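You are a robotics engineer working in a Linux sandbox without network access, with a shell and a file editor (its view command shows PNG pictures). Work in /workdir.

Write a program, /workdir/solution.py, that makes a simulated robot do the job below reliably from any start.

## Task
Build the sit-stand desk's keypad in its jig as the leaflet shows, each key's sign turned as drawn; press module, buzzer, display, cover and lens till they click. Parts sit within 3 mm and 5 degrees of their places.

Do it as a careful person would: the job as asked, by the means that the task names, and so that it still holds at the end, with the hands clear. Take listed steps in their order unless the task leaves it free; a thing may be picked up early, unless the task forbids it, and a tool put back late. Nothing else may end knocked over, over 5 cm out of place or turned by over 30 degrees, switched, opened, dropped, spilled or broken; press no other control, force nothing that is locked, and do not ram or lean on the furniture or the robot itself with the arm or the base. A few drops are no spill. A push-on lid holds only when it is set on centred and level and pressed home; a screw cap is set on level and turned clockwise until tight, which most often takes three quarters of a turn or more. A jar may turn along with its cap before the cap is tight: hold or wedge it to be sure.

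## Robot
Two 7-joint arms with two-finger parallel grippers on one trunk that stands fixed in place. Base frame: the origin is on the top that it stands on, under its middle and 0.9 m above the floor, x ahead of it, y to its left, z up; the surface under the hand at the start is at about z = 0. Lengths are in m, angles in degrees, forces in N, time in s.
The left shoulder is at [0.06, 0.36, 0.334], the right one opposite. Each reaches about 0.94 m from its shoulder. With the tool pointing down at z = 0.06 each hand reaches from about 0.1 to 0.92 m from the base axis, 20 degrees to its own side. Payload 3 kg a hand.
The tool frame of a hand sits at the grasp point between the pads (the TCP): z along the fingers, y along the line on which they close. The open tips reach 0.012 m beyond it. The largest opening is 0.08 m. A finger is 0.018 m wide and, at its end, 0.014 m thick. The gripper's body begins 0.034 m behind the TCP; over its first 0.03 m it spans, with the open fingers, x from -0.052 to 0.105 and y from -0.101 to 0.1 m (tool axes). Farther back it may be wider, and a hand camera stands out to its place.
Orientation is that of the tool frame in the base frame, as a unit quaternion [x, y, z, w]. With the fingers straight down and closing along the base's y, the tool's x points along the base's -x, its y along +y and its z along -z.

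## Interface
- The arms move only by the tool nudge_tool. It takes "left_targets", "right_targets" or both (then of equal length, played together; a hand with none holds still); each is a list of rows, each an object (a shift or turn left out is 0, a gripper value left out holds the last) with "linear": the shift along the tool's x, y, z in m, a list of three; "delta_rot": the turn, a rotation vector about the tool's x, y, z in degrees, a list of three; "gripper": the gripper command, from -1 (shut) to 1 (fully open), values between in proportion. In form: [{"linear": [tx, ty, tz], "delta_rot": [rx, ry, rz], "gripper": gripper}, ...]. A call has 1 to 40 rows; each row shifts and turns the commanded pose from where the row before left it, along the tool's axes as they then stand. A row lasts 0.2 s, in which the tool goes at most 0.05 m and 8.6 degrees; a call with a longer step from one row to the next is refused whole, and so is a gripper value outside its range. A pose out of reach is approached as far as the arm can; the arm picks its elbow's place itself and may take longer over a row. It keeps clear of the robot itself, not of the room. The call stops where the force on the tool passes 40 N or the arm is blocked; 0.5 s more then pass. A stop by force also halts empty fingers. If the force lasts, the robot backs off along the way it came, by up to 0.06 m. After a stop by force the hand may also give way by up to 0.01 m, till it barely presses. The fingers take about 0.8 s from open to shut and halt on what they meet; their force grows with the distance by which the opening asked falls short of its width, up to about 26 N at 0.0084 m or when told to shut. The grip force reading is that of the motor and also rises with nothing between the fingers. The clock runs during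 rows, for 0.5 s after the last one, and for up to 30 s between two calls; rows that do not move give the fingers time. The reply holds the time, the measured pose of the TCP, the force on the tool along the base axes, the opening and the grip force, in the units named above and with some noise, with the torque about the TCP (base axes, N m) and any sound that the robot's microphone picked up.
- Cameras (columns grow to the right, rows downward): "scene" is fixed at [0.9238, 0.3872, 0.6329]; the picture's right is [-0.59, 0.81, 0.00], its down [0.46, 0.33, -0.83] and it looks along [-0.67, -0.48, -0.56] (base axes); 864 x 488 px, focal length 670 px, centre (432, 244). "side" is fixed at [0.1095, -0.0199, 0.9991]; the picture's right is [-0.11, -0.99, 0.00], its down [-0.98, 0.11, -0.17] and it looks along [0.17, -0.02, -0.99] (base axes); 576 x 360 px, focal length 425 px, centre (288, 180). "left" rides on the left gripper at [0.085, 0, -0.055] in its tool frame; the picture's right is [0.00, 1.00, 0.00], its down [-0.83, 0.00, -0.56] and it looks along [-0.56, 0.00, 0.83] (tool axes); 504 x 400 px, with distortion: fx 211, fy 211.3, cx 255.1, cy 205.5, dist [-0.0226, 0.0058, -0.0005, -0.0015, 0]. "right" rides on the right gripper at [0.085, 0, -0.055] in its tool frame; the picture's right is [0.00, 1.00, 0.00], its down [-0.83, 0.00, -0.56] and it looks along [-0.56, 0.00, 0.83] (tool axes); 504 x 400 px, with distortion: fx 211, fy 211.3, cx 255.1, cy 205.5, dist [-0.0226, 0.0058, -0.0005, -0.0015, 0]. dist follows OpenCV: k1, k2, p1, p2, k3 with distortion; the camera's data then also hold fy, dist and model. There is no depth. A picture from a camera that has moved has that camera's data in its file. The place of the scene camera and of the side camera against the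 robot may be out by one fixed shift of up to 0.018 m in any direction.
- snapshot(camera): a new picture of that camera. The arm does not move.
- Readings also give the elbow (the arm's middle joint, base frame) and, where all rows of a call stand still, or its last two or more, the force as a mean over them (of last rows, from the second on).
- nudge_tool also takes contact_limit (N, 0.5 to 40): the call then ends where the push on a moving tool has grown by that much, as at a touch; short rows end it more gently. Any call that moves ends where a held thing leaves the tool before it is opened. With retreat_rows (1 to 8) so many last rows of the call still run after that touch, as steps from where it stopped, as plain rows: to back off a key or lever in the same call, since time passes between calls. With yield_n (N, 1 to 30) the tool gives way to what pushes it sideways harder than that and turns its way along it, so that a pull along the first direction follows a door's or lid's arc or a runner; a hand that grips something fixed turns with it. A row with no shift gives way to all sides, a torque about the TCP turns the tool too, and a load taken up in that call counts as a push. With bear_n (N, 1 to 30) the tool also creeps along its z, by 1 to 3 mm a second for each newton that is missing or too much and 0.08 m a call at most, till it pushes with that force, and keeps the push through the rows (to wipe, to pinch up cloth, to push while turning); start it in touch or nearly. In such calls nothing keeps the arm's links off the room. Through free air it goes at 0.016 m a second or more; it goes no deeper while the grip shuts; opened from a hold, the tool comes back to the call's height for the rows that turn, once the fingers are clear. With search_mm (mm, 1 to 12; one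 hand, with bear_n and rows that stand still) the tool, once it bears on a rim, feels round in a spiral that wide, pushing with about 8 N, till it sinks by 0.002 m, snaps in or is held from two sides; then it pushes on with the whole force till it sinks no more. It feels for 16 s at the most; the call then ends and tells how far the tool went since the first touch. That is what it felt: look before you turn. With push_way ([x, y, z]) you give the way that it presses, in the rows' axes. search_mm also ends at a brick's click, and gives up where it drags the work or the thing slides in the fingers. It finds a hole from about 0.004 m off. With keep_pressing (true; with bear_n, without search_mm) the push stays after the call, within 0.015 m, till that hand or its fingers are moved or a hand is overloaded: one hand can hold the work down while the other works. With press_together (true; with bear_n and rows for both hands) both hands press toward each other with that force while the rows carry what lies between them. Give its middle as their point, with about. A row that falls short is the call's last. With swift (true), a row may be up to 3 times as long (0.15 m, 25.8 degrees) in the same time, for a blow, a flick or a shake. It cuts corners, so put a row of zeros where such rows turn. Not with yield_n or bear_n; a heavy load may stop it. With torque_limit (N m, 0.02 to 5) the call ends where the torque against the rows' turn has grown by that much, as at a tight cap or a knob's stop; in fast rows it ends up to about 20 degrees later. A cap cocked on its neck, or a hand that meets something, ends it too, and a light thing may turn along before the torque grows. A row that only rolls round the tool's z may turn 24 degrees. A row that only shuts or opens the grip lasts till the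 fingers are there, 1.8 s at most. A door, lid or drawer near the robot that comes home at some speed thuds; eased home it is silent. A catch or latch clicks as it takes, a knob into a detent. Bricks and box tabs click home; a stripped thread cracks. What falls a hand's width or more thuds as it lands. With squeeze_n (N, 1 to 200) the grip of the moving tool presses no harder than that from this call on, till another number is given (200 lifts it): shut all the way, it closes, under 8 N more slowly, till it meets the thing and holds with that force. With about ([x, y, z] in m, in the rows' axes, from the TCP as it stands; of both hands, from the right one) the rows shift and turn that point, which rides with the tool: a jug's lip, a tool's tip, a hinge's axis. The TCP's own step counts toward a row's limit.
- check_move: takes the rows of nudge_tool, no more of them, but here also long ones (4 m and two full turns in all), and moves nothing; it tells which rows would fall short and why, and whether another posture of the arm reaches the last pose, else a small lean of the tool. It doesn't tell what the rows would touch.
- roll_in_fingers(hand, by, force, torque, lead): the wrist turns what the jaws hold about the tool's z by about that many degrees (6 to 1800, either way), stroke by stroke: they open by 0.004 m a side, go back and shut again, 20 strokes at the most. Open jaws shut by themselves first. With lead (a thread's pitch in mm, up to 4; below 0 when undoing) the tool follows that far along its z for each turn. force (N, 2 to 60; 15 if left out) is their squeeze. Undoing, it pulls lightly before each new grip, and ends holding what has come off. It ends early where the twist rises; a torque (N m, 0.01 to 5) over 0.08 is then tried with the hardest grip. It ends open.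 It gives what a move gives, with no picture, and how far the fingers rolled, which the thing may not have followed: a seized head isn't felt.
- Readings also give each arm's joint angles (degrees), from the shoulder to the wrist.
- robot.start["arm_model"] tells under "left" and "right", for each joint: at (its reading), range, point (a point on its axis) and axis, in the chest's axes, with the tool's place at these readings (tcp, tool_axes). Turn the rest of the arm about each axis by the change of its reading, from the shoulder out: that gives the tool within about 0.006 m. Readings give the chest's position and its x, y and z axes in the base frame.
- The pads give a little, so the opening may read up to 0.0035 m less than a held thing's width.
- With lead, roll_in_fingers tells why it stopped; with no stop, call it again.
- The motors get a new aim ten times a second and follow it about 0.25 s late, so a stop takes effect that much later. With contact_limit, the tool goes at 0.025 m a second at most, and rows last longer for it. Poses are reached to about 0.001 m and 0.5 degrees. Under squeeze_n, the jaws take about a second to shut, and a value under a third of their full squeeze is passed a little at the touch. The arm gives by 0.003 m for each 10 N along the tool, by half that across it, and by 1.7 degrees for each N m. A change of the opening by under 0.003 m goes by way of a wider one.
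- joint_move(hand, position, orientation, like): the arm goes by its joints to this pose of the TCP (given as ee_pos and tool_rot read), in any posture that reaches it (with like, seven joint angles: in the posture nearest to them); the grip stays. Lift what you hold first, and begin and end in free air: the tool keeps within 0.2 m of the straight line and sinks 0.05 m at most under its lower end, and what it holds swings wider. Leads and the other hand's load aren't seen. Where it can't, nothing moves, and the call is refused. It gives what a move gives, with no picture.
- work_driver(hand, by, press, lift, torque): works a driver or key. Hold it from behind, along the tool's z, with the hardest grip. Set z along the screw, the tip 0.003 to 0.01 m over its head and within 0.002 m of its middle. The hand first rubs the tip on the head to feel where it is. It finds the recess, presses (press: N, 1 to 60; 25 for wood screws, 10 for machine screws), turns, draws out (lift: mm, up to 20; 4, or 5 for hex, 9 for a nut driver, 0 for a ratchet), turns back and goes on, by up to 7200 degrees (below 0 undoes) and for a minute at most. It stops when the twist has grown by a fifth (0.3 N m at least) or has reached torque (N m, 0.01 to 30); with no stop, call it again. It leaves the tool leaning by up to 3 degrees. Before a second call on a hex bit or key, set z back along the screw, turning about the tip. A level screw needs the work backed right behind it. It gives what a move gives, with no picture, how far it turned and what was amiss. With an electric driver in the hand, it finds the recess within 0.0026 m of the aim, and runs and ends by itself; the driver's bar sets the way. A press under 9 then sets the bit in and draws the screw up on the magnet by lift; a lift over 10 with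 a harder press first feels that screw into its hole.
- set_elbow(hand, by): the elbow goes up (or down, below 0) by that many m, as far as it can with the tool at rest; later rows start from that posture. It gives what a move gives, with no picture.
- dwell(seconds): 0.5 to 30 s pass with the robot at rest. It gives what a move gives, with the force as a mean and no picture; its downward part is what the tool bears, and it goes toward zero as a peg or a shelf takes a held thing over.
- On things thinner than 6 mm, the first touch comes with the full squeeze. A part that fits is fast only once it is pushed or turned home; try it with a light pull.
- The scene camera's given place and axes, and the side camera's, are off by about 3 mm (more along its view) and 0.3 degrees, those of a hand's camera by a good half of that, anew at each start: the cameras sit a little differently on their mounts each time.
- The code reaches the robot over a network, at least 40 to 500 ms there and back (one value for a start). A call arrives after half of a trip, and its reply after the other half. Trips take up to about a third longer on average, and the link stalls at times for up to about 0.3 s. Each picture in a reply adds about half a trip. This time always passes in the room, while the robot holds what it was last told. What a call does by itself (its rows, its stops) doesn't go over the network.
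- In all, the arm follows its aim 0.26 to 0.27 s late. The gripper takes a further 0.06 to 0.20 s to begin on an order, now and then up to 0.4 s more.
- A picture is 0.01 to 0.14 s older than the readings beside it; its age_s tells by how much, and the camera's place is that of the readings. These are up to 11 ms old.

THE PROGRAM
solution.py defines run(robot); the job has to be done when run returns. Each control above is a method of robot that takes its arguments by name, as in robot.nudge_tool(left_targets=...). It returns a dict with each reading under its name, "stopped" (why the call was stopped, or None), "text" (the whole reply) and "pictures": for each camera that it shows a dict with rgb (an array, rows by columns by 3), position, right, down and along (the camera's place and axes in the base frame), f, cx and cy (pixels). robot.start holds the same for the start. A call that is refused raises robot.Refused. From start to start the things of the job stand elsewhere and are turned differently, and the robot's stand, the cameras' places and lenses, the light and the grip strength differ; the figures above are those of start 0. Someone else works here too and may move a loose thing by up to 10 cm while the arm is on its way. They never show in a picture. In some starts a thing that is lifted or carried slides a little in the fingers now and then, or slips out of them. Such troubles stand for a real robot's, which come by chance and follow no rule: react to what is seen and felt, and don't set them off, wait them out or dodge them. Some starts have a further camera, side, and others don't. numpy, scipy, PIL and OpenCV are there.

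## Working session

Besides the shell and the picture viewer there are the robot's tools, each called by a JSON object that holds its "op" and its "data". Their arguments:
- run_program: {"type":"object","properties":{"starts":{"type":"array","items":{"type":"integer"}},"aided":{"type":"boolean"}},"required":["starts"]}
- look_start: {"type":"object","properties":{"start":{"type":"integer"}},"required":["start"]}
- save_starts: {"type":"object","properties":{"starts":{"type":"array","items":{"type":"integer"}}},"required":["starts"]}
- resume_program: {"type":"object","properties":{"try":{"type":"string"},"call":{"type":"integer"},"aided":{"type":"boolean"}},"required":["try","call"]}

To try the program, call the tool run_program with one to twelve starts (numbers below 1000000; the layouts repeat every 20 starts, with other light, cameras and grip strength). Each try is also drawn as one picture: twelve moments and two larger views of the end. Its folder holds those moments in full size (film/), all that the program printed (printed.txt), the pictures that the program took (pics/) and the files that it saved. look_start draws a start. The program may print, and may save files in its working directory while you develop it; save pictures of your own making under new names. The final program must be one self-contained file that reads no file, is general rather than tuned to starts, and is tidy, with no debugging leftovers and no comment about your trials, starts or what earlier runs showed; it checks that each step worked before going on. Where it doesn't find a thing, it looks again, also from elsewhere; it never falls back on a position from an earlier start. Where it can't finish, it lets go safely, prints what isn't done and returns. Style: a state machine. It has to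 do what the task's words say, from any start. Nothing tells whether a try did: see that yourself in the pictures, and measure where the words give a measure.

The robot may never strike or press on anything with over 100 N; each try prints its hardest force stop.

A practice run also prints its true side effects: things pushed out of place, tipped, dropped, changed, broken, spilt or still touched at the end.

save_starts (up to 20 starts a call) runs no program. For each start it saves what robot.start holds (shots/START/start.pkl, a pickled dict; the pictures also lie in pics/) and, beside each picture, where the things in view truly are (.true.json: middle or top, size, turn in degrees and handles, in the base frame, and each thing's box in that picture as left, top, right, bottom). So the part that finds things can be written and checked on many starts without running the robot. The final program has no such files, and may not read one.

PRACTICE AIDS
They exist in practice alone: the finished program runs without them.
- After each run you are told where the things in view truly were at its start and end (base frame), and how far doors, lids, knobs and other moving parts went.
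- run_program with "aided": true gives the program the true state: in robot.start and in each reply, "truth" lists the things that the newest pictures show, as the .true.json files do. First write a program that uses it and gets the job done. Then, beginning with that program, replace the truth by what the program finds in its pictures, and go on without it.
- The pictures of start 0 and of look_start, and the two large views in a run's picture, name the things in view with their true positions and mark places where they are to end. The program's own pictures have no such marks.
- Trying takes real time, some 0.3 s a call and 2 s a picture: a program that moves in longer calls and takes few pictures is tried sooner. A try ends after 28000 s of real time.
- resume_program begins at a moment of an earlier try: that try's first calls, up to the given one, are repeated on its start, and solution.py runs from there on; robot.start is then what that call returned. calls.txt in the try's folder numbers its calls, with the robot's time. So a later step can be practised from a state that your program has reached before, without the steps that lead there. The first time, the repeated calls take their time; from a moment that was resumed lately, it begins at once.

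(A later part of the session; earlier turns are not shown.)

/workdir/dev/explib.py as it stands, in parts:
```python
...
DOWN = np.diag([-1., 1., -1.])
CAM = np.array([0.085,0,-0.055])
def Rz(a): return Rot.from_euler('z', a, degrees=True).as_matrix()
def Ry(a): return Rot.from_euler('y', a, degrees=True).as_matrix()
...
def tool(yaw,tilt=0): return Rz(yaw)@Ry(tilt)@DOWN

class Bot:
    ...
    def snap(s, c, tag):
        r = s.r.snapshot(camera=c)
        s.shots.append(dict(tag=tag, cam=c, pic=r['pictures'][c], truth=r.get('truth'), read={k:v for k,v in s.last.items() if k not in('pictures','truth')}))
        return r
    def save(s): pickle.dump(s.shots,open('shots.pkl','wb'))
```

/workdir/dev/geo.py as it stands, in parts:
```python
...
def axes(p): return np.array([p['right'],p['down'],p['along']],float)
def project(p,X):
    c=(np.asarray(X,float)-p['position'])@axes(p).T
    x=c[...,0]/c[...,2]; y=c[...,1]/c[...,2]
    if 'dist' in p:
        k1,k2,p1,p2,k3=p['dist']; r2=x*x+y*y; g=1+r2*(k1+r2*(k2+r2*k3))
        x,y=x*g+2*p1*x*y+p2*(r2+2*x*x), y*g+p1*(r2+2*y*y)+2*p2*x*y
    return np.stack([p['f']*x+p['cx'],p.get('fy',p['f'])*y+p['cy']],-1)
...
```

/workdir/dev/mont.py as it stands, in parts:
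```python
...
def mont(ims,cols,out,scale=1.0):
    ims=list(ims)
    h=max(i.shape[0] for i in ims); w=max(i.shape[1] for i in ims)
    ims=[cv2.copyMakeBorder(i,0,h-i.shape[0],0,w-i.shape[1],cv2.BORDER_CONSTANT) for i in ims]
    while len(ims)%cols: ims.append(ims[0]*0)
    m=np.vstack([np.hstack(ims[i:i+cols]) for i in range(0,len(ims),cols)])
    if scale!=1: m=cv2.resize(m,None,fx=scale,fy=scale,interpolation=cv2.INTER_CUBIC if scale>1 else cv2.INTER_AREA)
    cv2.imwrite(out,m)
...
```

View /workdir/v/a.png

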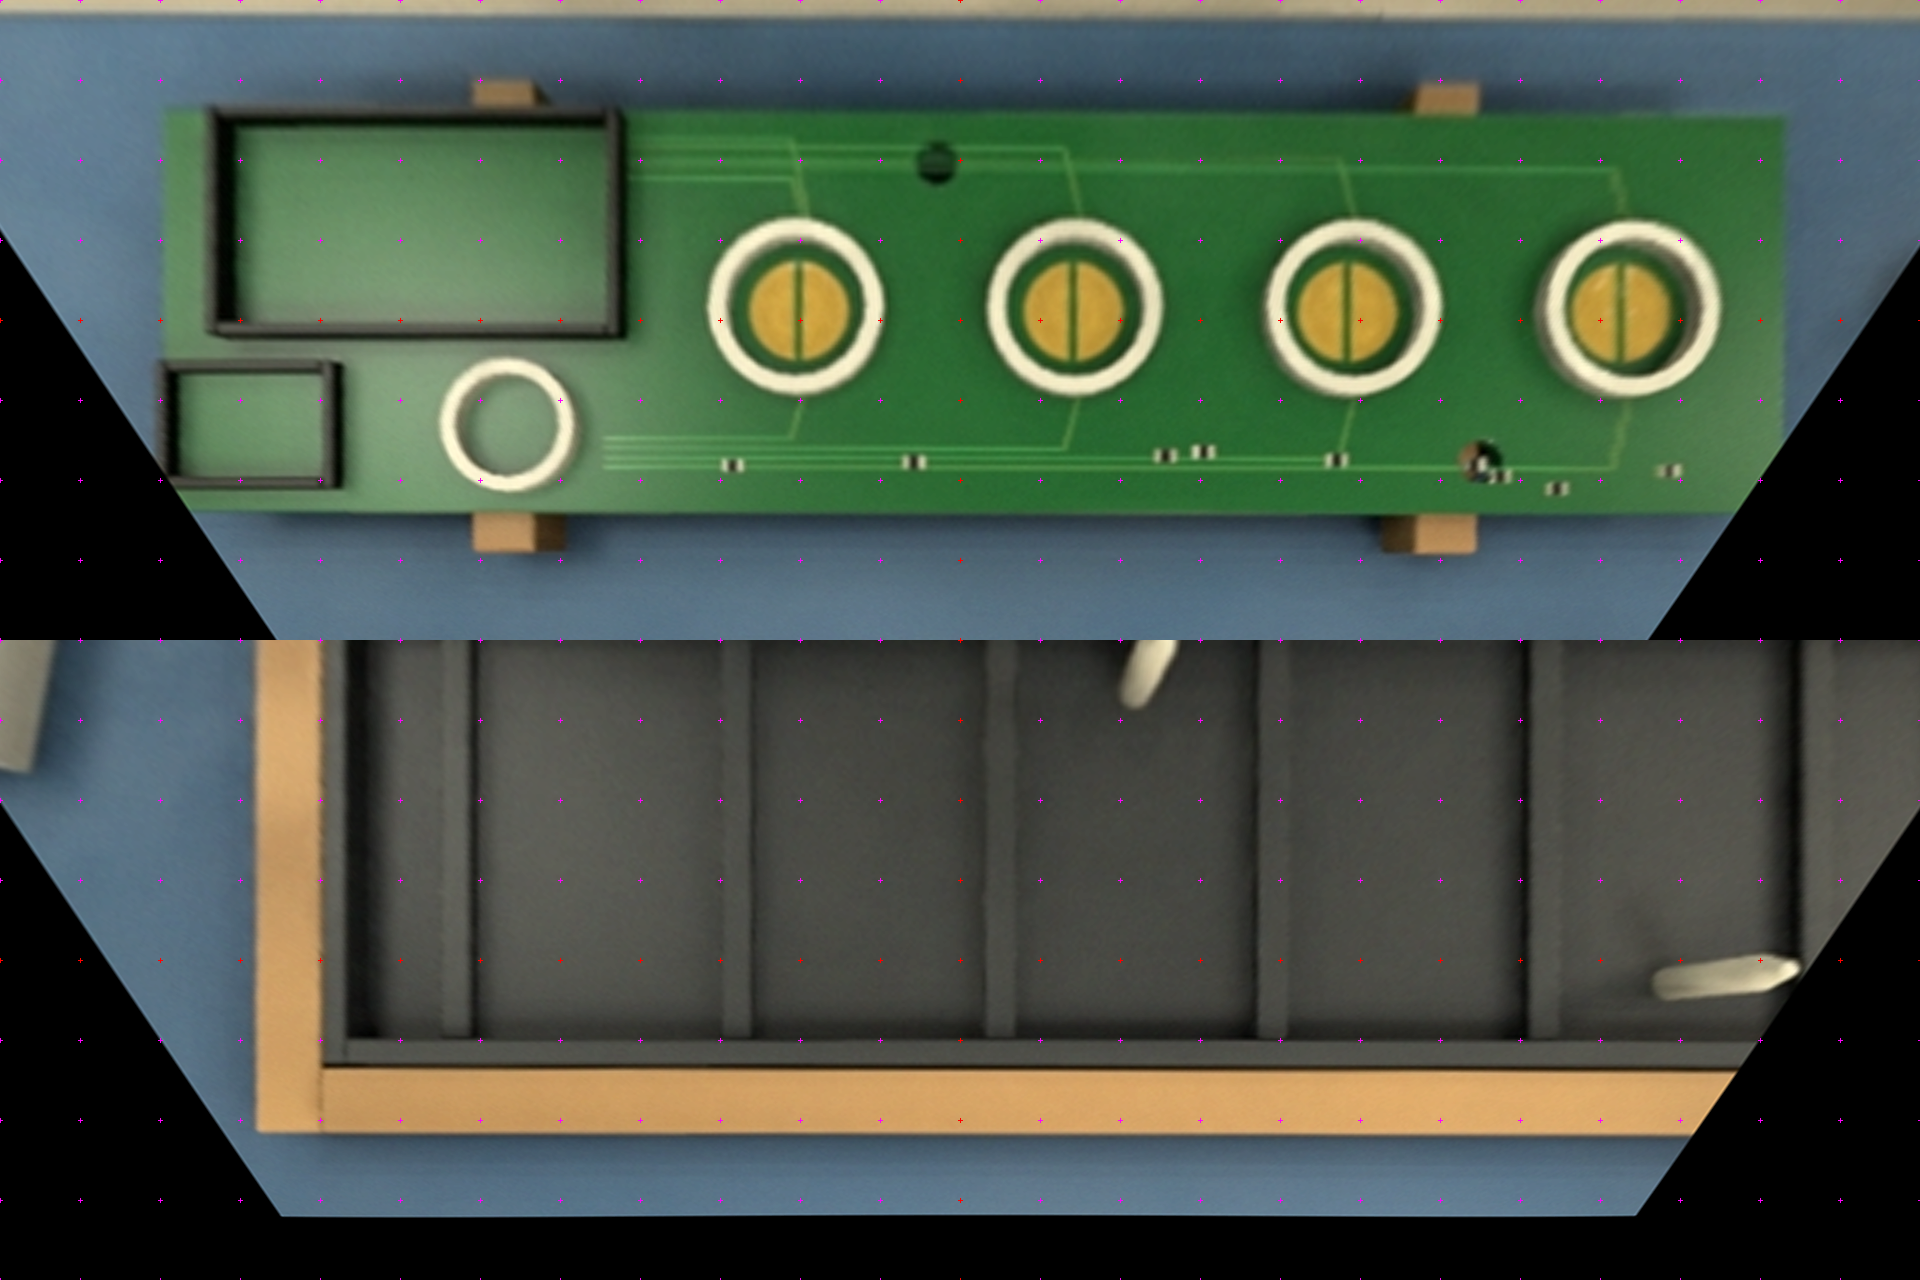

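```bash
cd /workdir; cat > dev/fit0.py <<'EOF'
"""development fitter: shape parameters (mm) + hand-eye correction"""
import numpy as np, cv2, pickle
from scipy.spatial.transform import Rotation as Rot
from scipy.optimize import least_squares
from geo import *; from mont import *
def corrected(p,he):
    A=axes(p); U,_,V=np.linalg.svd(A); A=U@V
    q=dict(p); q['position']=p['position']+A.T@(np.array(he[:3])*1e-3)
    A2=Rot.from_rotvec(np.radians(he[3:6])).as_matrix().T@A
    q['right'],q['down'],q['along']=A2
    if len(he)>6:
        q['f']=p['f']*(1+he[6]/100); q['fy']=p['fy']*(1+he[6]/100)
    return q
UP=[0,0,1.]
def seg(a,b,n,n1=UP,n2=UP,m=0.1):
    a=np.array(a,float);b=np.array(b,float); t=np.linspace(m,1-m,n)[:,None]
    d=(b-a)/np.linalg.norm(b-a)
    return np.hstack([a+(b-a)*t,np.tile(np.r_[d,n1,n2],(n,1))])
def rect(cx,cy,sx,sy,z,nx=8,ny=6,mode='all'):
    """mode all: always; far: only where the outer wall is hidden ; near: only where outer wall is seen"""
    c=[(cx-sx/2,cy-sy/2),(cx+sx/2,cy-sy/2),(cx+sx/2,cy+sy/2),(cx-sx/2,cy+sy/2)]
    N=[(0,-1,0),(1,0,0),(0,1,0),(-1,0,0)]
    out=[]
    for i in range(4):
        n=np.array(N[i],float); nn={'all':UP,'far':-n,'near':n}[mode]
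        out.append(seg((*c[i],z),(*c[(i+1)%4],z),nx if i%2==0 else ny,nn,nn))
    return np.vstack(out)
def circ(cx,cy,r,z,n=24,mode='all'):
    a=np.arange(n)*2*np.pi/n; e=np.c_[np.cos(a),np.sin(a),0*a]; t=np.c_[-np.sin(a),np.cos(a),0*a]
    nn={'all':np.tile(UP,(n,1)),'far':-e,'near':e}[mode]
    return np.hstack([np.array([cx,cy,z])+r*e,t,nn,nn])
def world(S,P):
    R=Rot.from_euler('ZYX',[P['yaw'],P.get('ry',0),P.get('rx',0)],degrees=True).as_matrix()
    return (S[:,:3]@R.T+[P['x'],P['y'],P['z']])*1e-3,S[:,3:6]@R.T,S[:,6:9]@R.T,S[:,9:12]@R.T
def fingermask(uv): return (uv[:,1]<258)&(uv[:,1]>4)&(uv[:,0]>4)&(uv[:,0]<500)
def search(p,X,T,rng,thr=4):
    if '_f' not in p: p['_f']=cv2.GaussianBlur(p['rgb'].astype(np.float32),(0,0),0.5)
    uv=project(p,X); t=project(p,X+T*1e-4)-uv; t/=np.linalg.norm(t,axis=1)[:,None]+1e-12; n=np.c_[-t[:,1],t[:,0]]
    s=np.arange(-rng-1,rng+1.01,0.25)
    pr=0
    for k in (-1,0,1):
        q=(uv[:,None]+n[:,None]*s[None,:,None]+k*t[:,None]).astype(np.float32)
        pr=pr+cv2.remap(p['_f'],q[...,0],q[...,1],cv2.INTER_CUBIC)/3
    g=np.linalg.norm(pr[:,4:]-pr[:,:-4],axis=2); s=s[2:-2]
    pk=np.zeros_like(g); pk[:,1:-1]=np.where((g[:,1:-1]>=g[:,2:])&(g[:,1:-1]>g[:,:-2]),g[:,1:-1],0)
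    sc=pk*np.exp(-0.5*(s/(0.6*rng))**2); i=np.clip(sc.argmax(1),1,len(s)-2); r=np.arange(len(i))
    a,b,c=g[r,i-1],g[r,i],g[r,i+1]
    d=s[i]+0.25*np.clip(0.5*(a-c)/(a-2*b+c-1e-9),-1,1)
    return uv+n*d[:,None],n,(pk[r,i]>thr),b
def fit(items,P,free,ranges=(6,4,3,2,1.5,1.5),show=None,mask=fingermask,thr=4):
    """items: list of (prefix, shapefn, views)."""
    P=dict(P)
    def sub(P,pre): return {**P,**{k[len(pre):]:v for k,v in P.items() if pre and k.startswith(pre)}}
    def he(P): return [P['he%d'%i] for i in range(7)]
    for rng in ranges:
        obs=[]
        for pre,fn,views in items:
            Q=sub(P,pre); X,T,N1,N2=world(fn(Q),Q); o=[]
            for p in views:
                q=corrected(p,he(P)); v=q['position']-X; v/=np.linalg.norm(v,axis=1)[:,None]
                ok=(np.maximum((v*N1).sum(1),(v*N2).sum(1))>0.1)&mask(project(q,X))&((X-q['position'])@q['along']>0.03)
                idx=np.nonzero(ok)[0]
                if len(idx)==0: o.append((idx,np.zeros((0,2)),np.zeros((0,2)))); continue
                e,n,good,st=search(q,X[idx],T[idx],rng,thr)
                o.append((idx[good],e[good],n[good]))
            obs.append(o)
        def res(x,split=False):
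            PP={**P,**dict(zip(free,x))}; r=[]
            for (pre,fn,views),o in zip(items,obs):
                Q=sub(PP,pre); X=world(fn(Q),Q)[0]
                for p,(idx,e,n) in zip(views,o):
                    r.append(((project(corrected(p,he(PP)),X[idx])-e)*n).sum(1))
            return r if split else np.concatenate(r+[(x-x0)*0.02])
        x0=np.array([P[k] for k in free],float)
        sol=least_squares(res,x0,loss='cauchy',f_scale=max(0.3,rng/6),diff_step=None,x_scale=1.0,max_nfev=15)
        P.update(zip(free,sol.x))
    sd=np.sqrt(np.diag(np.linalg.pinv(sol.jac.T@sol.jac)))*0.25
    print(' '.join(f'{k}={P[k]:.2f}({s:.2f})' for k,s in zip(free,sd)))
    print('med|r|',[round(float(np.median(abs(r))),2) for r in res(sol.x,True) if len(r)])
    if show:
        ims=[]
        for (pre,fn,views),o in zip(items,obs):
            Q=sub(P,pre); X=world(fn(Q),Q)[0]
            for p,(idx,e,n) in zip(views,o):
                if len(idx)<3: continue
                uv=project(corrected(p,he(P)),X[idx]); lo=uv.min(0)-8; hi=uv.max(0)+8; z=show/max(hi-lo)
                M=np.array([[z,0,-z*lo[0]],[0,z,-z*lo[1]]])
                im=cv2.convertScaleAbs(cv2.warpAffine(p['rgb'][:,:,::-1].copy(),M,(show,show),flags=cv2.INTER_CUBIC),alpha=1.6)
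                for u in (uv-lo)*z: cv2.circle(im,tuple(int(round(a)) for a in u),1,(0,0,255),-1)
                ims.append(im)
        mont(ims,max(1,1920//show),'v/a.png')
    return P
HE0={'he%d'%i:0. for i in range(7)}
EOF
cat > dev/m1.py <<'EOF'
from fit0 import *
sh=pickle.load(open('runs/003_start0/shots.pkl','rb')); V=[s['pic'] for s in sh]
print([t for s in sh for t in s['truth'] if 'shell' in t['name']][:1])
def board(P):
    o=[rect(0,0,P['L'],P['W'],0,30,10,'far')]
    for i in range(4):
        x=P['k0']+P['pitch']*i
        o+=[circ(x,P['ky'],P['ro'],P['rh'],24,'far'),circ(x,P['ky'],P['ri'],P['rh'],24,'near'),circ(x,P['ky'],P['rg'],P['gh'],16)]
    o+=[circ(P['bx'],P['by'],P['bo'],P['bh'],24,'far'),circ(P['bx'],P['by'],P['bi'],P['bh'],24,'near')]
    o+=[rect(P['dx'],P['dy'],P['dL'],P['dW'],P['dh'],10,6,'far'),rect(P['dx'],P['dy'],P['dl'],P['dw'],P['dh'],10,6,'near'),rect(P['dx'],P['dy'],P['dL'],P['dW'],0,10,6,'near'),rect(P['dx'],P['dy'],P['dl'],P['dw'],0,10,6,'far')]
    o+=[rect(P['mx'],P['my'],P['mL'],P['mW'],P['dh'],6,4,'far'),rect(P['mx'],P['my'],P['ml'],P['mw'],P['dh'],6,4,'near')]
    o+=[circ(P['h1x'],P['h1y'],P['hr'],0,12),circ(P['h2x'],P['h2y'],P['hr'],0,12)]
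    return np.vstack(o)
P=dict(HE0,x=430,y=85,z=18,yaw=-90,L=202,W=50,k0=-21,pitch=34,ky=0,ro=10.7,ri=8.3,rh=2,rg=6,gh=0.1,bx=-57,by=-14,bo=8.3,bi=6.3,bh=2,dx=-68,dy=11,dL=50,dW=28,dl=46.6,dw=24.6,dh=3,mx=-88,my=-14,mL=22,mW=16,ml=18.6,mw=12.6,h1x=-4,h1y=18.5,h2x=64,h2y=-18.5,hr=2.6)
views=V[11:18]+[V[2]]
hes=['he%d'%i for i in range(6)]
P=fit([('',board,views)],P,['x','y','z','yaw']+hes[:3],ranges=(6,4,3))
P=fit([('',board,views)],P,[k for k in P if k not in('he6',)],ranges=(2,1.5,1.5),show=640)
pickle.dump(P,open('dev/P1.pkl','wb'))
P=fit([('',board,views)],P,[k for k in P],ranges=(1.5,))
EOF
python3 dev/m1.py
```

```text
[{'name': 'keypad shell', 'centre': [0.25, -0.05, 0.017], 'size': [0.21, 0.058, 0.018], 'yaw': -90.0, 'tilt': 0, 'foot_top_z': [0.008, 0.027]}]
x=429.58(0.02) y=85.97(0.02) z=-16.86(4.39) yaw=-89.89(0.01) he0=1.87(0.01) he1=-20.62(2.46) he2=28.49(3.64)
med|r| [0.44, 0.44, 0.5, 0.43, 0.26, 0.36, 1.23]
he0=2.19(0.03) he1=-12.83(2.37) he2=16.84(3.50) he3=-0.01(0.03) he4=-0.12(0.02) he5=-0.17(0.01) x=429.66(0.04) y=84.99(0.04) z=-2.64(4.22) yaw=-90.01(0.01) L=201.46(0.08) W=49.67(0.08) k0=-21.98(0.03) pitch=33.99(0.01) ky=-0.02(0.04) ro=10.56(0.02) ri=8.44(0.02) rh=2.08(0.05) rg=6.09(0.01) gh=0.34(0.05) bx=-56.96(0.04) by=-14.42(0.05) bo=8.02(0.04) bi=6.27(0.04) bh=1.98(0.09) dx=-68.18(0.04) dy=10.40(0.05) dL=49.54(0.08) dW=28.19(0.07) dl=46.43(0.09) dw=24.60(0.06) dh=1.51(0.08) mx=-89.06(0.05) my=-14.17(4.17) mL=21.59(0.15) mW=15.45(8.34) ml=18.77(0.10) mw=13.38(8.34) h1x=-4.97(0.04) h1y=18.51(0.06) h2x=62.88(0.06) h2y=-18.46(0.05) hr=2.63(0.02)
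med|r| [0.12, 0.16, 0.16, 0.15, 0.13, 0.14, 0.1]
he0=2.15(0.03) he1=-10.44(2.34) he2=12.51(3.49) he3=-0.06(0.03) he4=-0.10(0.02) he5=-0.17(0.01) he6=0.69(0.14) x=429.68(0.04) y=84.96(0.04) z=1.78(4.18) yaw=-90.00(0.01) L=201.44(0.08) W=49.66(0.07) k0=-21.98(0.03) pitch=33.99(0.01) ky=-0.05(0.04) ro=10.57(0.02) ri=8.44(0.02) rh=2.08(0.06) rg=6.09(0.01) gh=0.36(0.05) bx=-56.96(0.04) by=-14.47(0.05) bo=8.01(0.04) bi=6.28(0.03) bh=2.05(0.09) dx=-68.18(0.04) dy=10.41(0.05) dL=49.51(0.08) dW=28.18(0.07) dl=46.29(0.08) dw=24.58(0.07) dh=1.48(0.08) mx=-89.02(0.05) my=-13.57(4.20) mL=21.61(0.15) mW=14.24(8.40) ml=18.70(0.11) mw=14.62(8.40) h1x=-4.96(0.04) h1y=18.51(0.05) h2x=62.85(0.06) h2y=-18.49(0.05) hr=2.62(0.02)
med|r| [0.13, 0.16, 0.15, 0.14, 0.12, 0.14, 0.11]
```

```bash
cd /workdir; cat > dev/m2.py <<'EOF'
from fit0 import *
exec(open('dev/m1.py').read().split("P=dict(HE0")[0])
P=pickle.load(open('dev/P1.pkl','rb'))
P.update(z=18,he1=-0.6,he2=-1,my=-14.4,mW=15.6,mw=12.7)
def jig(P):
    o=[rect(0,0,P['JL'],P['JW'],0,30,10,'all'),rect(0,0,P['Jl'],P['Jw'],0,30,10,'all')]
    o+=[rect(0,0,P['Sl'],P['Sw'],P['Sh'],30,10,'far'),rect(0,0,P['JL'],P['JW'],P['Jb'],30,10,'near')]
    for i in range(6):
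        for s in (-1,1):
            x=P['r0']+P['rp']*i+s*P['rw']/2
            o.append(seg((x,-20,P['rz']),(x,20,P['rz']),6,(s,0,0),(s,0,0)))
    return np.vstack(o)
P.update(j_x=250,j_y=-50,j_z=14,j_yaw=-90,JL=227,JW=75,Jl=211,Jw=59,Sl=204,Sw=52,Sh=0,Jb=-6,r0=-88,rp=34,rw=4,rz=-2)
hes=['he%d'%i for i in range(6)]
items=[('',board,V[11:18]),('j_',jig,V[0:3]+V[4:11])]
pose=['x','y','z','yaw','j_x','j_y','j_z','j_yaw']
P=fit(items,P,pose+['JL','JW','Jl','Jw']+hes,ranges=(4,3))
P=fit(items,P,pose+hes+['JL','JW','Jl','Jw','Sl','Sw','Sh','Jb','r0','rp','rw','rz'],ranges=(3,2,1.5,1.5))
pickle.dump(P,open('dev/P2.pkl','wb'))
P=fit(items[1:],P,['j_x'],ranges=(1.5,),show=640)
EOF
python3 dev/m2.py; python3 -c "
import cv2; a=cv2.imread('v/a.png'); cv2.imwrite('v/a.png',a[640:1920])"
```

```text
[{'name': 'keypad shell', 'centre': [0.25, -0.05, 0.017], 'size': [0.21, 0.058, 0.018], 'yaw': -90.0, 'tilt': 0, 'foot_top_z': [0.008, 0.027]}]
x=429.67(0.01) y=84.91(0.01) z=18.83(0.09) yaw=-90.01(0.01) j_x=249.78(0.01) j_y=-50.06(0.02) j_z=16.14(0.09) j_yaw=-90.03(0.01) JL=227.21(0.04) JW=75.06(0.02) Jl=211.26(0.04) Jw=59.24(0.02) he0=2.03(0.02) he1=-0.67(0.08) he2=-0.93(0.07) he3=0.05(0.02) he4=-0.06(0.01) he5=-0.13(0.00)
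med|r| [0.14, 0.18, 0.24, 0.14, 0.16, 0.17, 0.18, 0.33, 0.19, 0.24, 0.22, 0.27, 0.31, 0.23, 0.3, 0.25, 0.37]
x=429.68(0.01) y=84.91(0.01) z=18.89(0.11) yaw=-90.01(0.01) j_x=249.78(0.02) j_y=-50.10(0.02) j_z=16.06(0.10) j_yaw=-90.02(0.01) he0=1.94(0.02) he1=-0.61(0.09) he2=-0.97(0.08) he3=0.07(0.02) he4=-0.02(0.01) he5=-0.12(0.01) JL=227.19(0.05) JW=75.08(0.03) Jl=211.29(0.04) Jw=59.28(0.03) Sl=204.22(0.16) Sw=52.35(0.10) Sh=0.41(0.09) Jb=-6.71(0.09) r0=-89.58(0.04) rp=34.03(0.01) rw=4.44(0.08) rz=-1.62(0.07)
med|r| [0.14, 0.18, 0.23, 0.13, 0.15, 0.17, 0.16, 0.33, 0.13, 0.17, 0.19, 0.15, 0.34, 0.17, 0.15, 0.21, 0.12]
j_x=249.78(0.01)
med|r| [0.33, 0.14, 0.17, 0.19, 0.16, 0.33, 0.17, 0.16, 0.21, 0.14]
```

View /workdir/v/a.png

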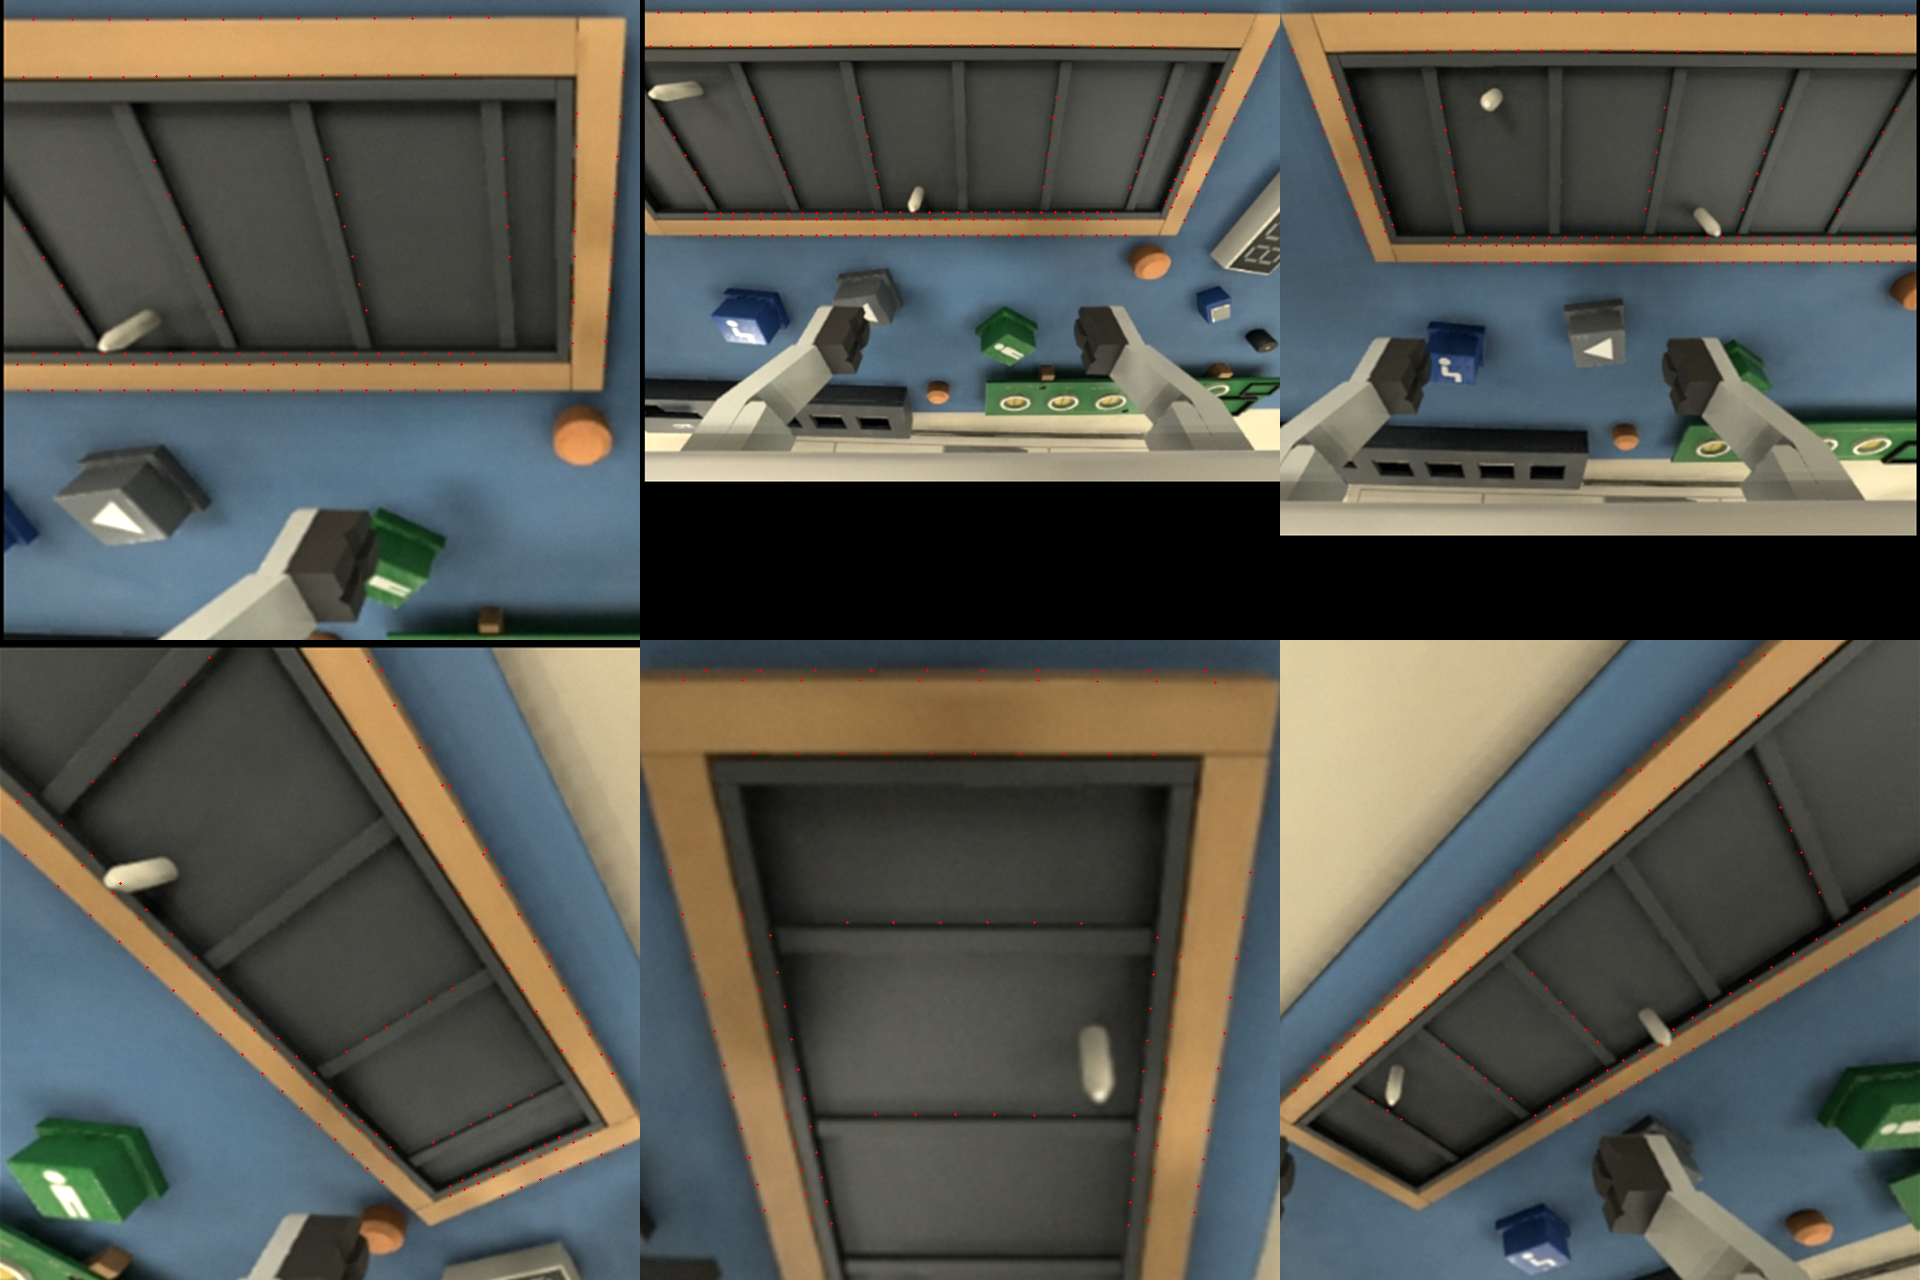

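```bash
cd /workdir; cat > dev/m3.py <<'EOF'
from fit0 import *
sh=pickle.load(open('runs/003_start0/shots.pkl','rb')); V=[s['pic'] for s in sh]
P2=pickle.load(open('dev/P2.pkl','rb')); HE={k:P2[k] for k in HE0}
def vert(sx,sy,z0,z1,n=4):
    o=[]
    for a in(-1,1):
        for b in(-1,1): o.append(seg((a*sx/2,b*sy/2,z0),(a*sx/2,b*sy/2,z1),n,(a,0,0),(0,b,0),0.2))
    return np.vstack(o)
outs=[]
def go(name,fn,P,views,free,**kw):
    print('##',name); P={**HE,**P}
    P=fit([('',fn,views)],P,[k for k in ('x','y','yaw') if k in free],ranges=(3,2))
    P=fit([('',fn,views)],P,free,ranges=(2,1.5,1.5),show=320,**kw); outs.append(cv2.imread('v/a.png')[:320])
def frame(P):
    o=[rect(0,0,P['L'],P['W'],0,20,8),rect(0,0,P['L'],P['W'],-P['H'],20,8,'near')]
    for i in range(4): o.append(rect((i-1.5)*P['p'],0,P['w'],P['w2'],0,6,6))
    o+=[circ(-P['hx'],P['hy'],P['hr'],0,12),circ(P['hx'],-P['hy'],P['hr'],0,12)]
    return np.vstack(o)
go('frame',frame,dict(x=214,y=258,z=19,yaw=-15,L=135,W=46,H=11,p=34,w=27,w2=27,hx=34,hy=18.5,hr=2.6),V[33:36]+V[2:4],'x y z yaw L W H p w w2 hx hy hr'.split())
def cover(P):
    o=[rect(0,0,P['L'],P['W'],0,20,8),rect(0,0,P['L'],P['W'],-P['H'],20,8,'near')]
    for i in range(4): o.append(rect(P['k0']+i*34,0,P['w'],P['w2'],0,6,6))
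    o.append(rect(P['dx'],P['dy'],P['dl'],P['dw'],0,8,6))
    return np.vstack(o)
go('cover',cover,dict(x=453,y=-180,z=22,yaw=87,L=210,W=58,H=14,k0=-22,w=24,w2=24,dx=-68,dy=10.5,dl=42,dw=22),V[37:42],'x y z yaw L W H k0 w w2 dx dy dl dw'.split())
def key(P):
    return np.vstack([rect(0,0,P['w'],P['w'],0,8,8),vert(P['w2'],P['w2'],-9,-1),rect(0,0,P['f'],P['f'],P['fz0'],8,8,'near'),rect(0,0,P['f'],P['f'],P['fz1'],8,8,'near')])
K=dict(z=24.5,w=22,w2=22,f=26,fz0=-16.4,fz1=-13)
fr='x y z yaw w w2 f fz0 fz1'.split()
go('sit',key,dict(K,x=341,y=-143,yaw=82),V[24:27]+[V[8],V[41],V[40]],fr)
go('stand',key,dict(K,x=358,y=-5,yaw=141),V[27:30]+[V[15],V[7],V[16]],fr)
def disp(P): return np.vstack([rect(0,0,P['L'],P['W'],0,12,8,'far'),rect(0,0,P['l'],P['w'],0,12,8),rect(0,0,P['L'],P['W'],-P['H'],12,8,'near'),vert(P['L'],P['W'],-9,-1)])
go('disp',disp,dict(x=284,y=107,z=18,yaw=-11,L=46,W=24,H=10,l=44,w=22),V[21:24]+[V[4],V[10]],'x y z yaw L W H l w'.split())
def mod(P): return np.vstack([rect(0,0,P['L'],P['W'],0,8,6),rect(P['sx'],0,P['l'],P['w'],P['sz'],8,6),rect(0,0,P['L'],P['W'],-P['H'],8,6,'near'),vert(P['L'],P['W'],-8,-1)])
go('mod',mod,dict(x=336,y=106,z=17.5,yaw=-151,L=18,W=12,H=9.5,l=12,w=9,sx=0,sz=0.5),V[18:21]+[V[14],V[10],V[22]],'x y z yaw L W H l w sx sz'.split())
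def buz(P): return np.vstack([circ(0,0,P['r'],0,24),circ(0,0,P['r'],-P['H'],24,'near'),circ(0,0,P['g'],0,12)])
go('buz',buz,dict(x=368,y=151,z=18,yaw=0,r=6,H=10,g=1.5),V[18:20]+[V[14],V[17],V[13]],'x y z r H g'.split())
def dome(P): return np.vstack([circ(0,0,P['r'],0,24,'far'),circ(0,0,P['R'],P['s'],24,'near'),circ(0,0,P['R'],-P['H'],24,'near')])
go('dome',dome,dict(x=428,y=-50,z=18,yaw=0,r=6,R=8,H=10,s=-3),[V[i] for i in (15,11,39,41,27,16)],'x y z r R H s'.split())
def lens(P): return np.vstack([rect(0,0,P['L'],P['W'],0,12,8,'far'),rect(0,0,P['L'],P['W'],-P['H'],12,8,'near')])
go('lens',lens,dict(x=340,y=-312,z=22,yaw=-90,L=50,W=27,H=2),V[30:33]+[V[0],V[37]],'x y z yaw L W H'.split())
mont(outs[1:2]+outs[2:3]+outs[5:6]+outs[7:],1,'v/a.png')
EOF
python3 dev/m3.py
```

```text
## frame
x=213.81(0.02) y=257.91(0.01) yaw=-15.53(0.02)
med|r| [0.48, 0.94, 0.34, 0.26, 0.38]
x=213.62(0.02) y=257.79(0.01) z=19.79(0.03) yaw=-15.49(0.02) L=134.80(0.10) W=45.94(0.04) H=10.46(0.08) p=33.93(0.02) w=26.73(0.03) w2=26.74(0.03) hx=34.01(0.03) hy=18.52(0.03) hr=2.51(0.02)
med|r| [0.15, 0.19, 0.17, 0.13, 0.18]
## cover
x=453.26(0.02) y=-179.73(0.02) yaw=87.23(0.02)
med|r| [0.69, 0.46, 0.5, 0.49, 0.97]
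x=452.66(0.02) y=-180.14(0.04) z=22.92(0.02) yaw=87.11(0.02) L=209.63(0.07) W=58.01(0.04) H=13.69(0.07) k0=-22.02(0.04) w=23.70(0.03) w2=23.71(0.03) dx=-67.90(0.06) dy=10.07(0.05) dl=43.73(0.10) dw=22.25(0.09)
med|r| [0.14, 0.12, 0.15, 0.13, 0.34]
## sit
x=341.05(0.02) y=-142.89(0.02) yaw=82.38(0.16)
med|r| [0.38, 0.4, 1.02, 0.67, 1.14, 0.86]
x=340.84(0.02) y=-143.32(0.01) z=25.02(0.03) yaw=82.35(0.09) w=21.55(0.03) w2=21.48(0.04) f=26.21(0.09) fz0=-15.57(0.09) fz1=-11.36(0.10)
med|r| [0.4, 0.24, 0.15, 0.18, 0.22, 0.29]
## stand
x=357.71(0.03) y=-5.12(0.03) yaw=141.16(0.15)
med|r| [0.18, 1.25, 0.96, 0.59, 1.73, 0.89]
x=357.78(0.02) y=-5.07(0.02) z=24.97(0.03) yaw=141.64(0.13) w=21.60(0.04) w2=21.51(0.06) f=26.05(0.11) fz0=-15.58(0.10) fz1=-11.49(0.12)
med|r| [0.35, 0.29, 0.28, 0.17, 0.41, 0.19]
## disp
x=284.05(0.03) y=106.76(0.02) yaw=-10.65(0.09)
med|r| [0.19, 1.2, 0.67, 0.98, 0.91]
x=283.56(0.02) y=106.88(0.01) z=19.34(0.04) yaw=-10.61(0.06) L=45.78(0.06) W=23.91(0.04) H=10.06(0.07) l=43.53(0.04) w=21.62(0.04)
med|r| [0.09, 0.16, 0.08, 0.14, 0.33]
## mod
x=335.73(0.02) y=105.86(0.02) yaw=-151.30(0.22)
med|r| [0.24, 1.13, 0.66, 0.88, 0.71, 1.18]
x=335.68(0.02) y=105.90(0.02) z=17.68(0.05) yaw=-150.90(0.16) L=17.78(0.04) W=11.69(0.05) H=8.32(0.07) l=11.84(0.05) w=8.98(0.04) sx=-0.07(0.03) sz=1.10(0.06)
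med|r| [0.17, 0.4, 0.15, 0.15, 0.22, 0.23]
## buz
x=367.74(0.03) y=150.99(0.04)
med|r| [0.58, 0.86, 0.61]
x=367.69(0.02) y=150.97(0.02) z=18.70(0.05) r=5.59(0.03) H=9.16(0.12) g=1.17(0.03)
med|r| [0.1, 0.16, 0.19]
## dome
x=429.00(0.04) y=-49.96(0.06)
med|r| [0.85, 0.71, 0.42, 0.71]
x=427.64(0.02) y=-50.18(0.02) z=16.97(0.12) r=7.87(0.08) R=7.86(0.05) H=7.10(0.15) s=-0.43(0.15)
med|r| [0.14, 0.14, 0.2, 0.13]
## lens
x=339.51(0.04) y=-312.17(0.04) yaw=-89.91(0.14)
med|r| [0.33, 0.78, 0.55, 0.48, 0.87]
x=339.58(0.04) y=-312.13(0.04) z=21.82(0.25) yaw=-90.00(0.12) L=49.44(0.18) W=26.91(0.20) H=1.63(0.38)
med|r| [0.29, 0.22, 0.15, 0.54, 0.33]
```

View /workdir/v/a.png

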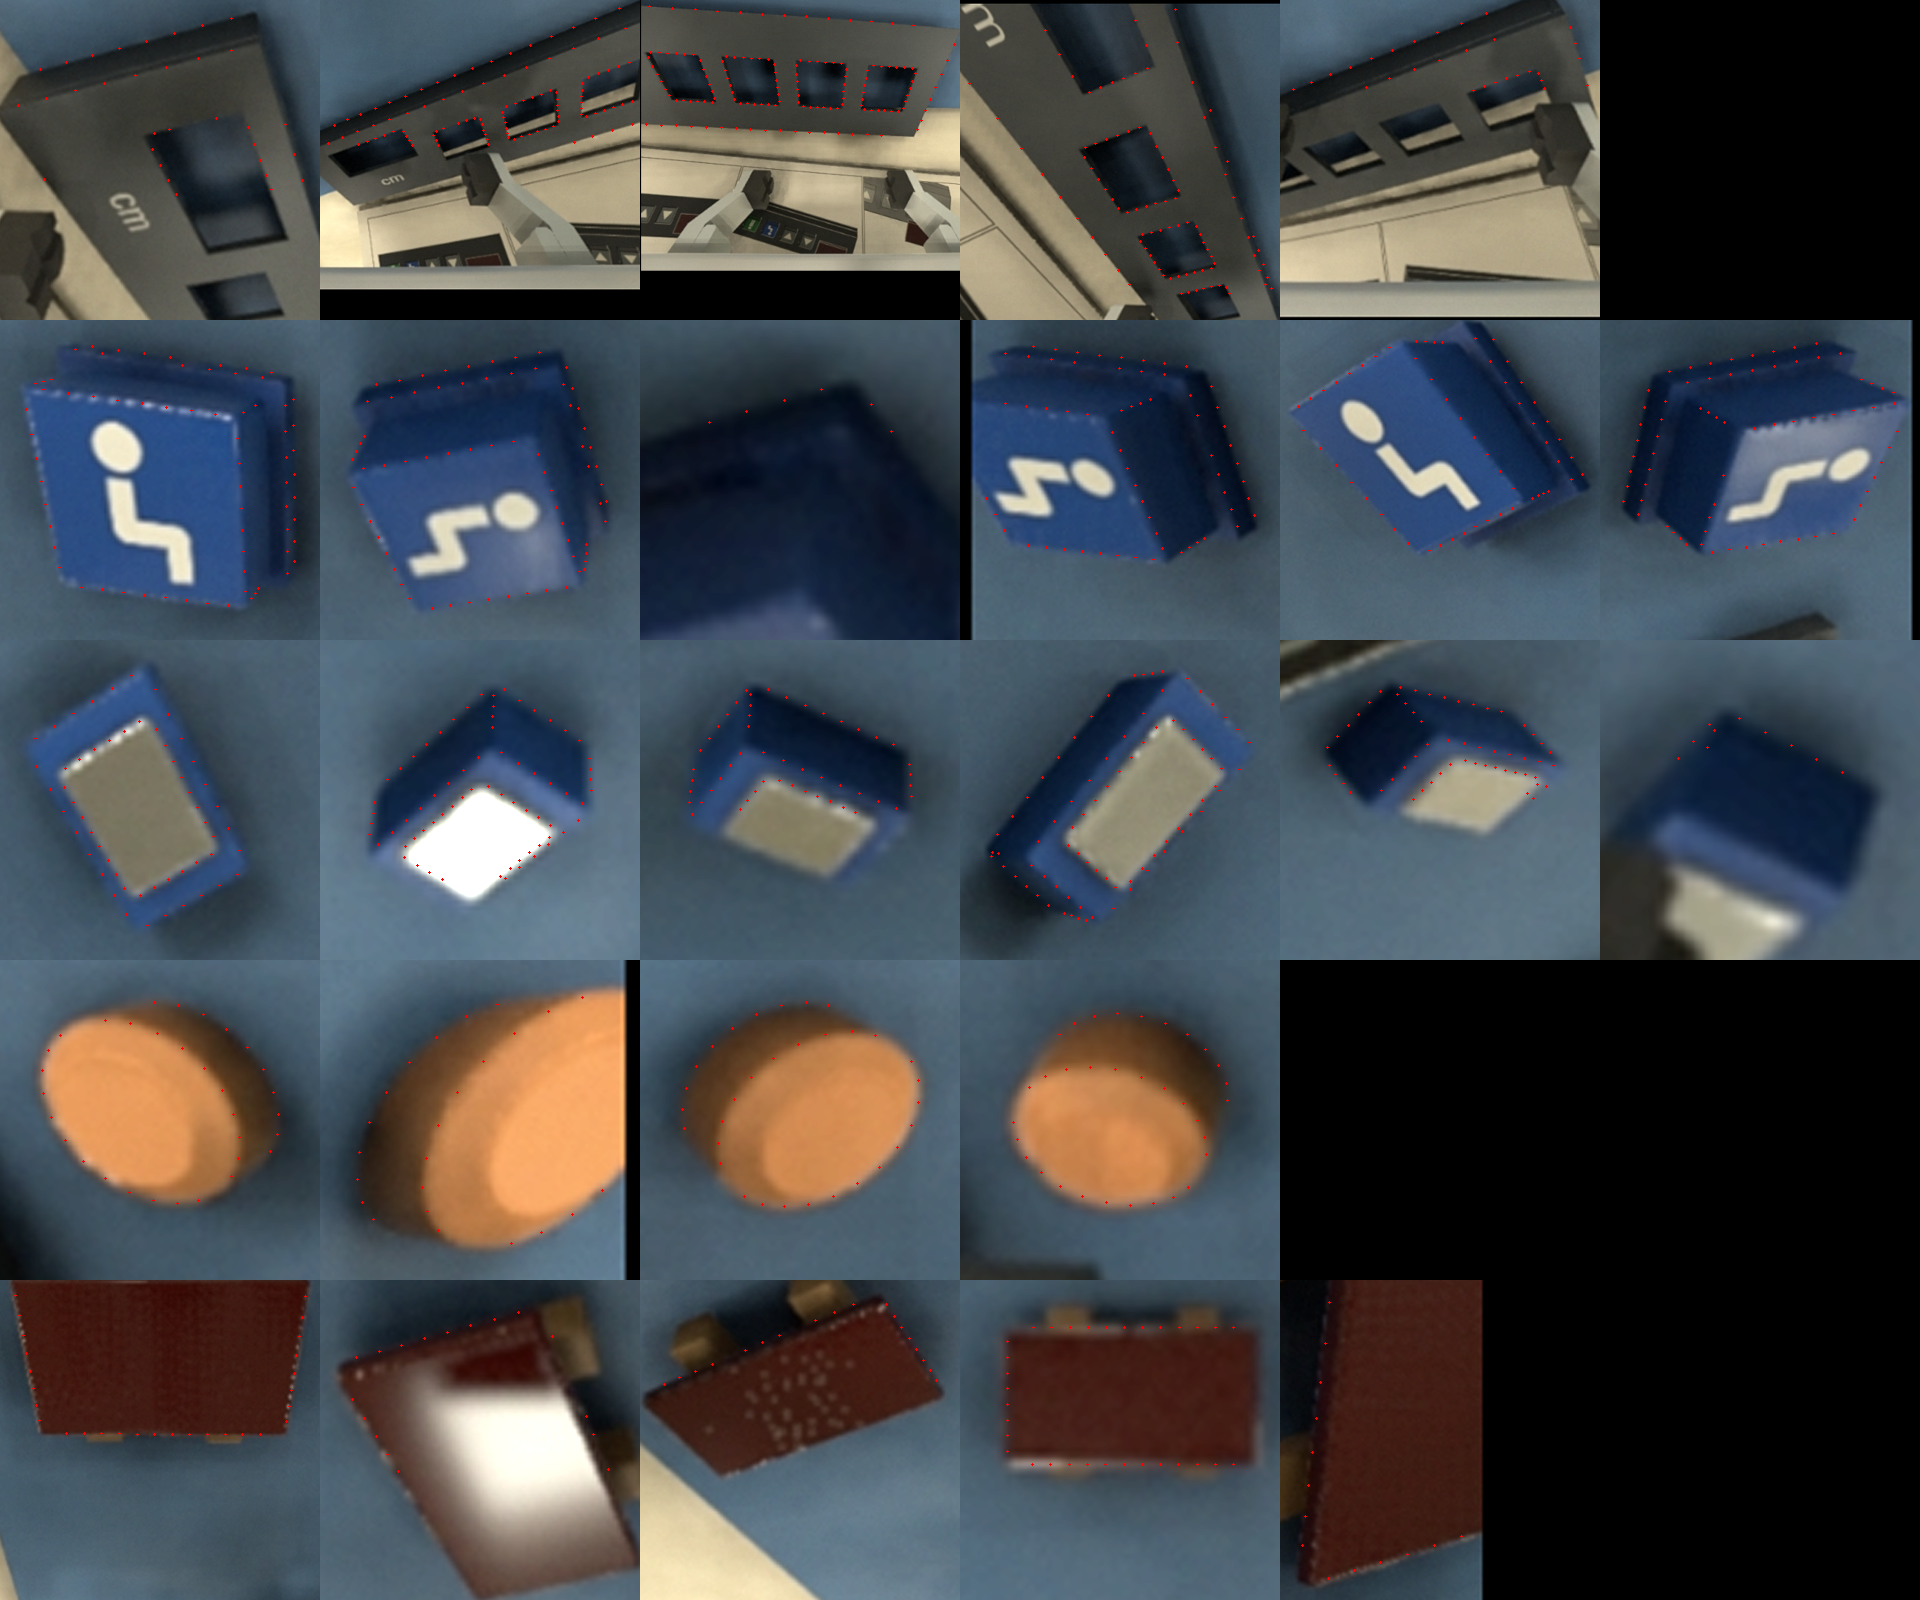

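```bash
cd /workdir; cat > solution.py <<'EOF'
import sys; sys.path.insert(0,'/workdir/dev')
from explib import *
def run(robot):
    b = Bot(robot)
    T={}
    for t in robot.start['truth']: T.setdefault(t['name'],[]).append(t)
    bc=T['circuit board'][0]['centre']; J=np.array([bc[0]-0.18,bc[1]-0.135,0.015])
    park={'left':[0.33,0.52,0.3],'right':[0.33,-0.52,0.3]}
    for h in park:
        p=b.cmd[h][0]; b.go(h,[p[0],p[1],0.35],quiet=True); b.go(h,[0.38,p[1],0.35],quiet=True); b.go(h,park[h],quiet=True)
    for h,sg in (('right',1),('left',-1)):
        for yaw,tilt,d,ang in ((0,34,0.15,0),(0,0,0.13,25),(0,-20,0.14,50),(50,30,0.15,5),(90,0,0.14,35),(90,34,0.16,0),(135,-15,0.15,45),(180,0,0.13,25),(180,34,0.15,0)):
            R=tool(sg*yaw,tilt)
            cam=J-Rz(sg*yaw)@Ry(-ang)@[0,0,-d]
            b.go(h,cam-R@CAM,R,still=1,quiet=True); b.snap(h,'cal')
        b.go(h,[J[0]+0.05,J[1],0.2],tool(sg*90),quiet=True)
        b.go(h,park[h],DOWN,quiet=True)
    b.save()
    h='right'
    P=np.array([J[0],J[1]-0.17,0.06])
    b.go(h,P,tool(90),grip=-1,still=2)
    print('small steps')
    for k in range(4):
        e=b.pose(h)[0]-P; b.go(h,b.cmd[h][0]-e); print('   off',np.round((b.pose(h)[0]-P)*1e3,1))
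    for k in range(4): b.go(h,b.cmd[h][0]+[0.0003,0,0]); print('   off',np.round((b.pose(h)[0]-P)*1e3,1))
    for k in range(6): b.go(h,b.cmd[h][0]+[-0.0003,0,0]); print('   off',np.round((b.pose(h)[0]-P)*1e3,1))
    for k in range(5): b.go(h,b.cmd[h][0]+[0,0,-0.005]); print('   off',np.round((b.pose(h)[0]-P)*1e3,1))
    b.last=robot.dwell(seconds=2); print('   dwell off',np.round((b.pose(h)[0]-P)*1e3,1))
    b.go(h,b.cmd[h][0]+[0,0,-0.025],step=0.001,contact_limit=2); print(b.last['text'])
    for k in range(5): b.go(h,b.cmd[h][0]+[0,0,-0.001],still=3); print('   z',b.pose(h)[0])
    print(b.last['text'])
    b.go(h,[0.33,-0.05,0.15],tool(90),grip=1)
    r=robot.check_move(right_targets=[dict(linear=[0,0,0.1]),dict(delta_rot=[0,0,170]),dict(linear=[0.9,0,0])]); print(r)
    # gripper photos
    for yaw,g in ((90,1),(90,-1),(45,0),(0,0),(180,1)):
        b.go('right',[0.33,-0.05,0.15],tool(yaw),grip=g,still=4)
        R=tool(-90,-45); cam=np.array([0.33,0.17,0.2])
        b.go('left',cam-R@CAM,R); b.snap('left','grip'); b.snap('right','self')
    b.save()
EOF
```

```text
(no output)
```

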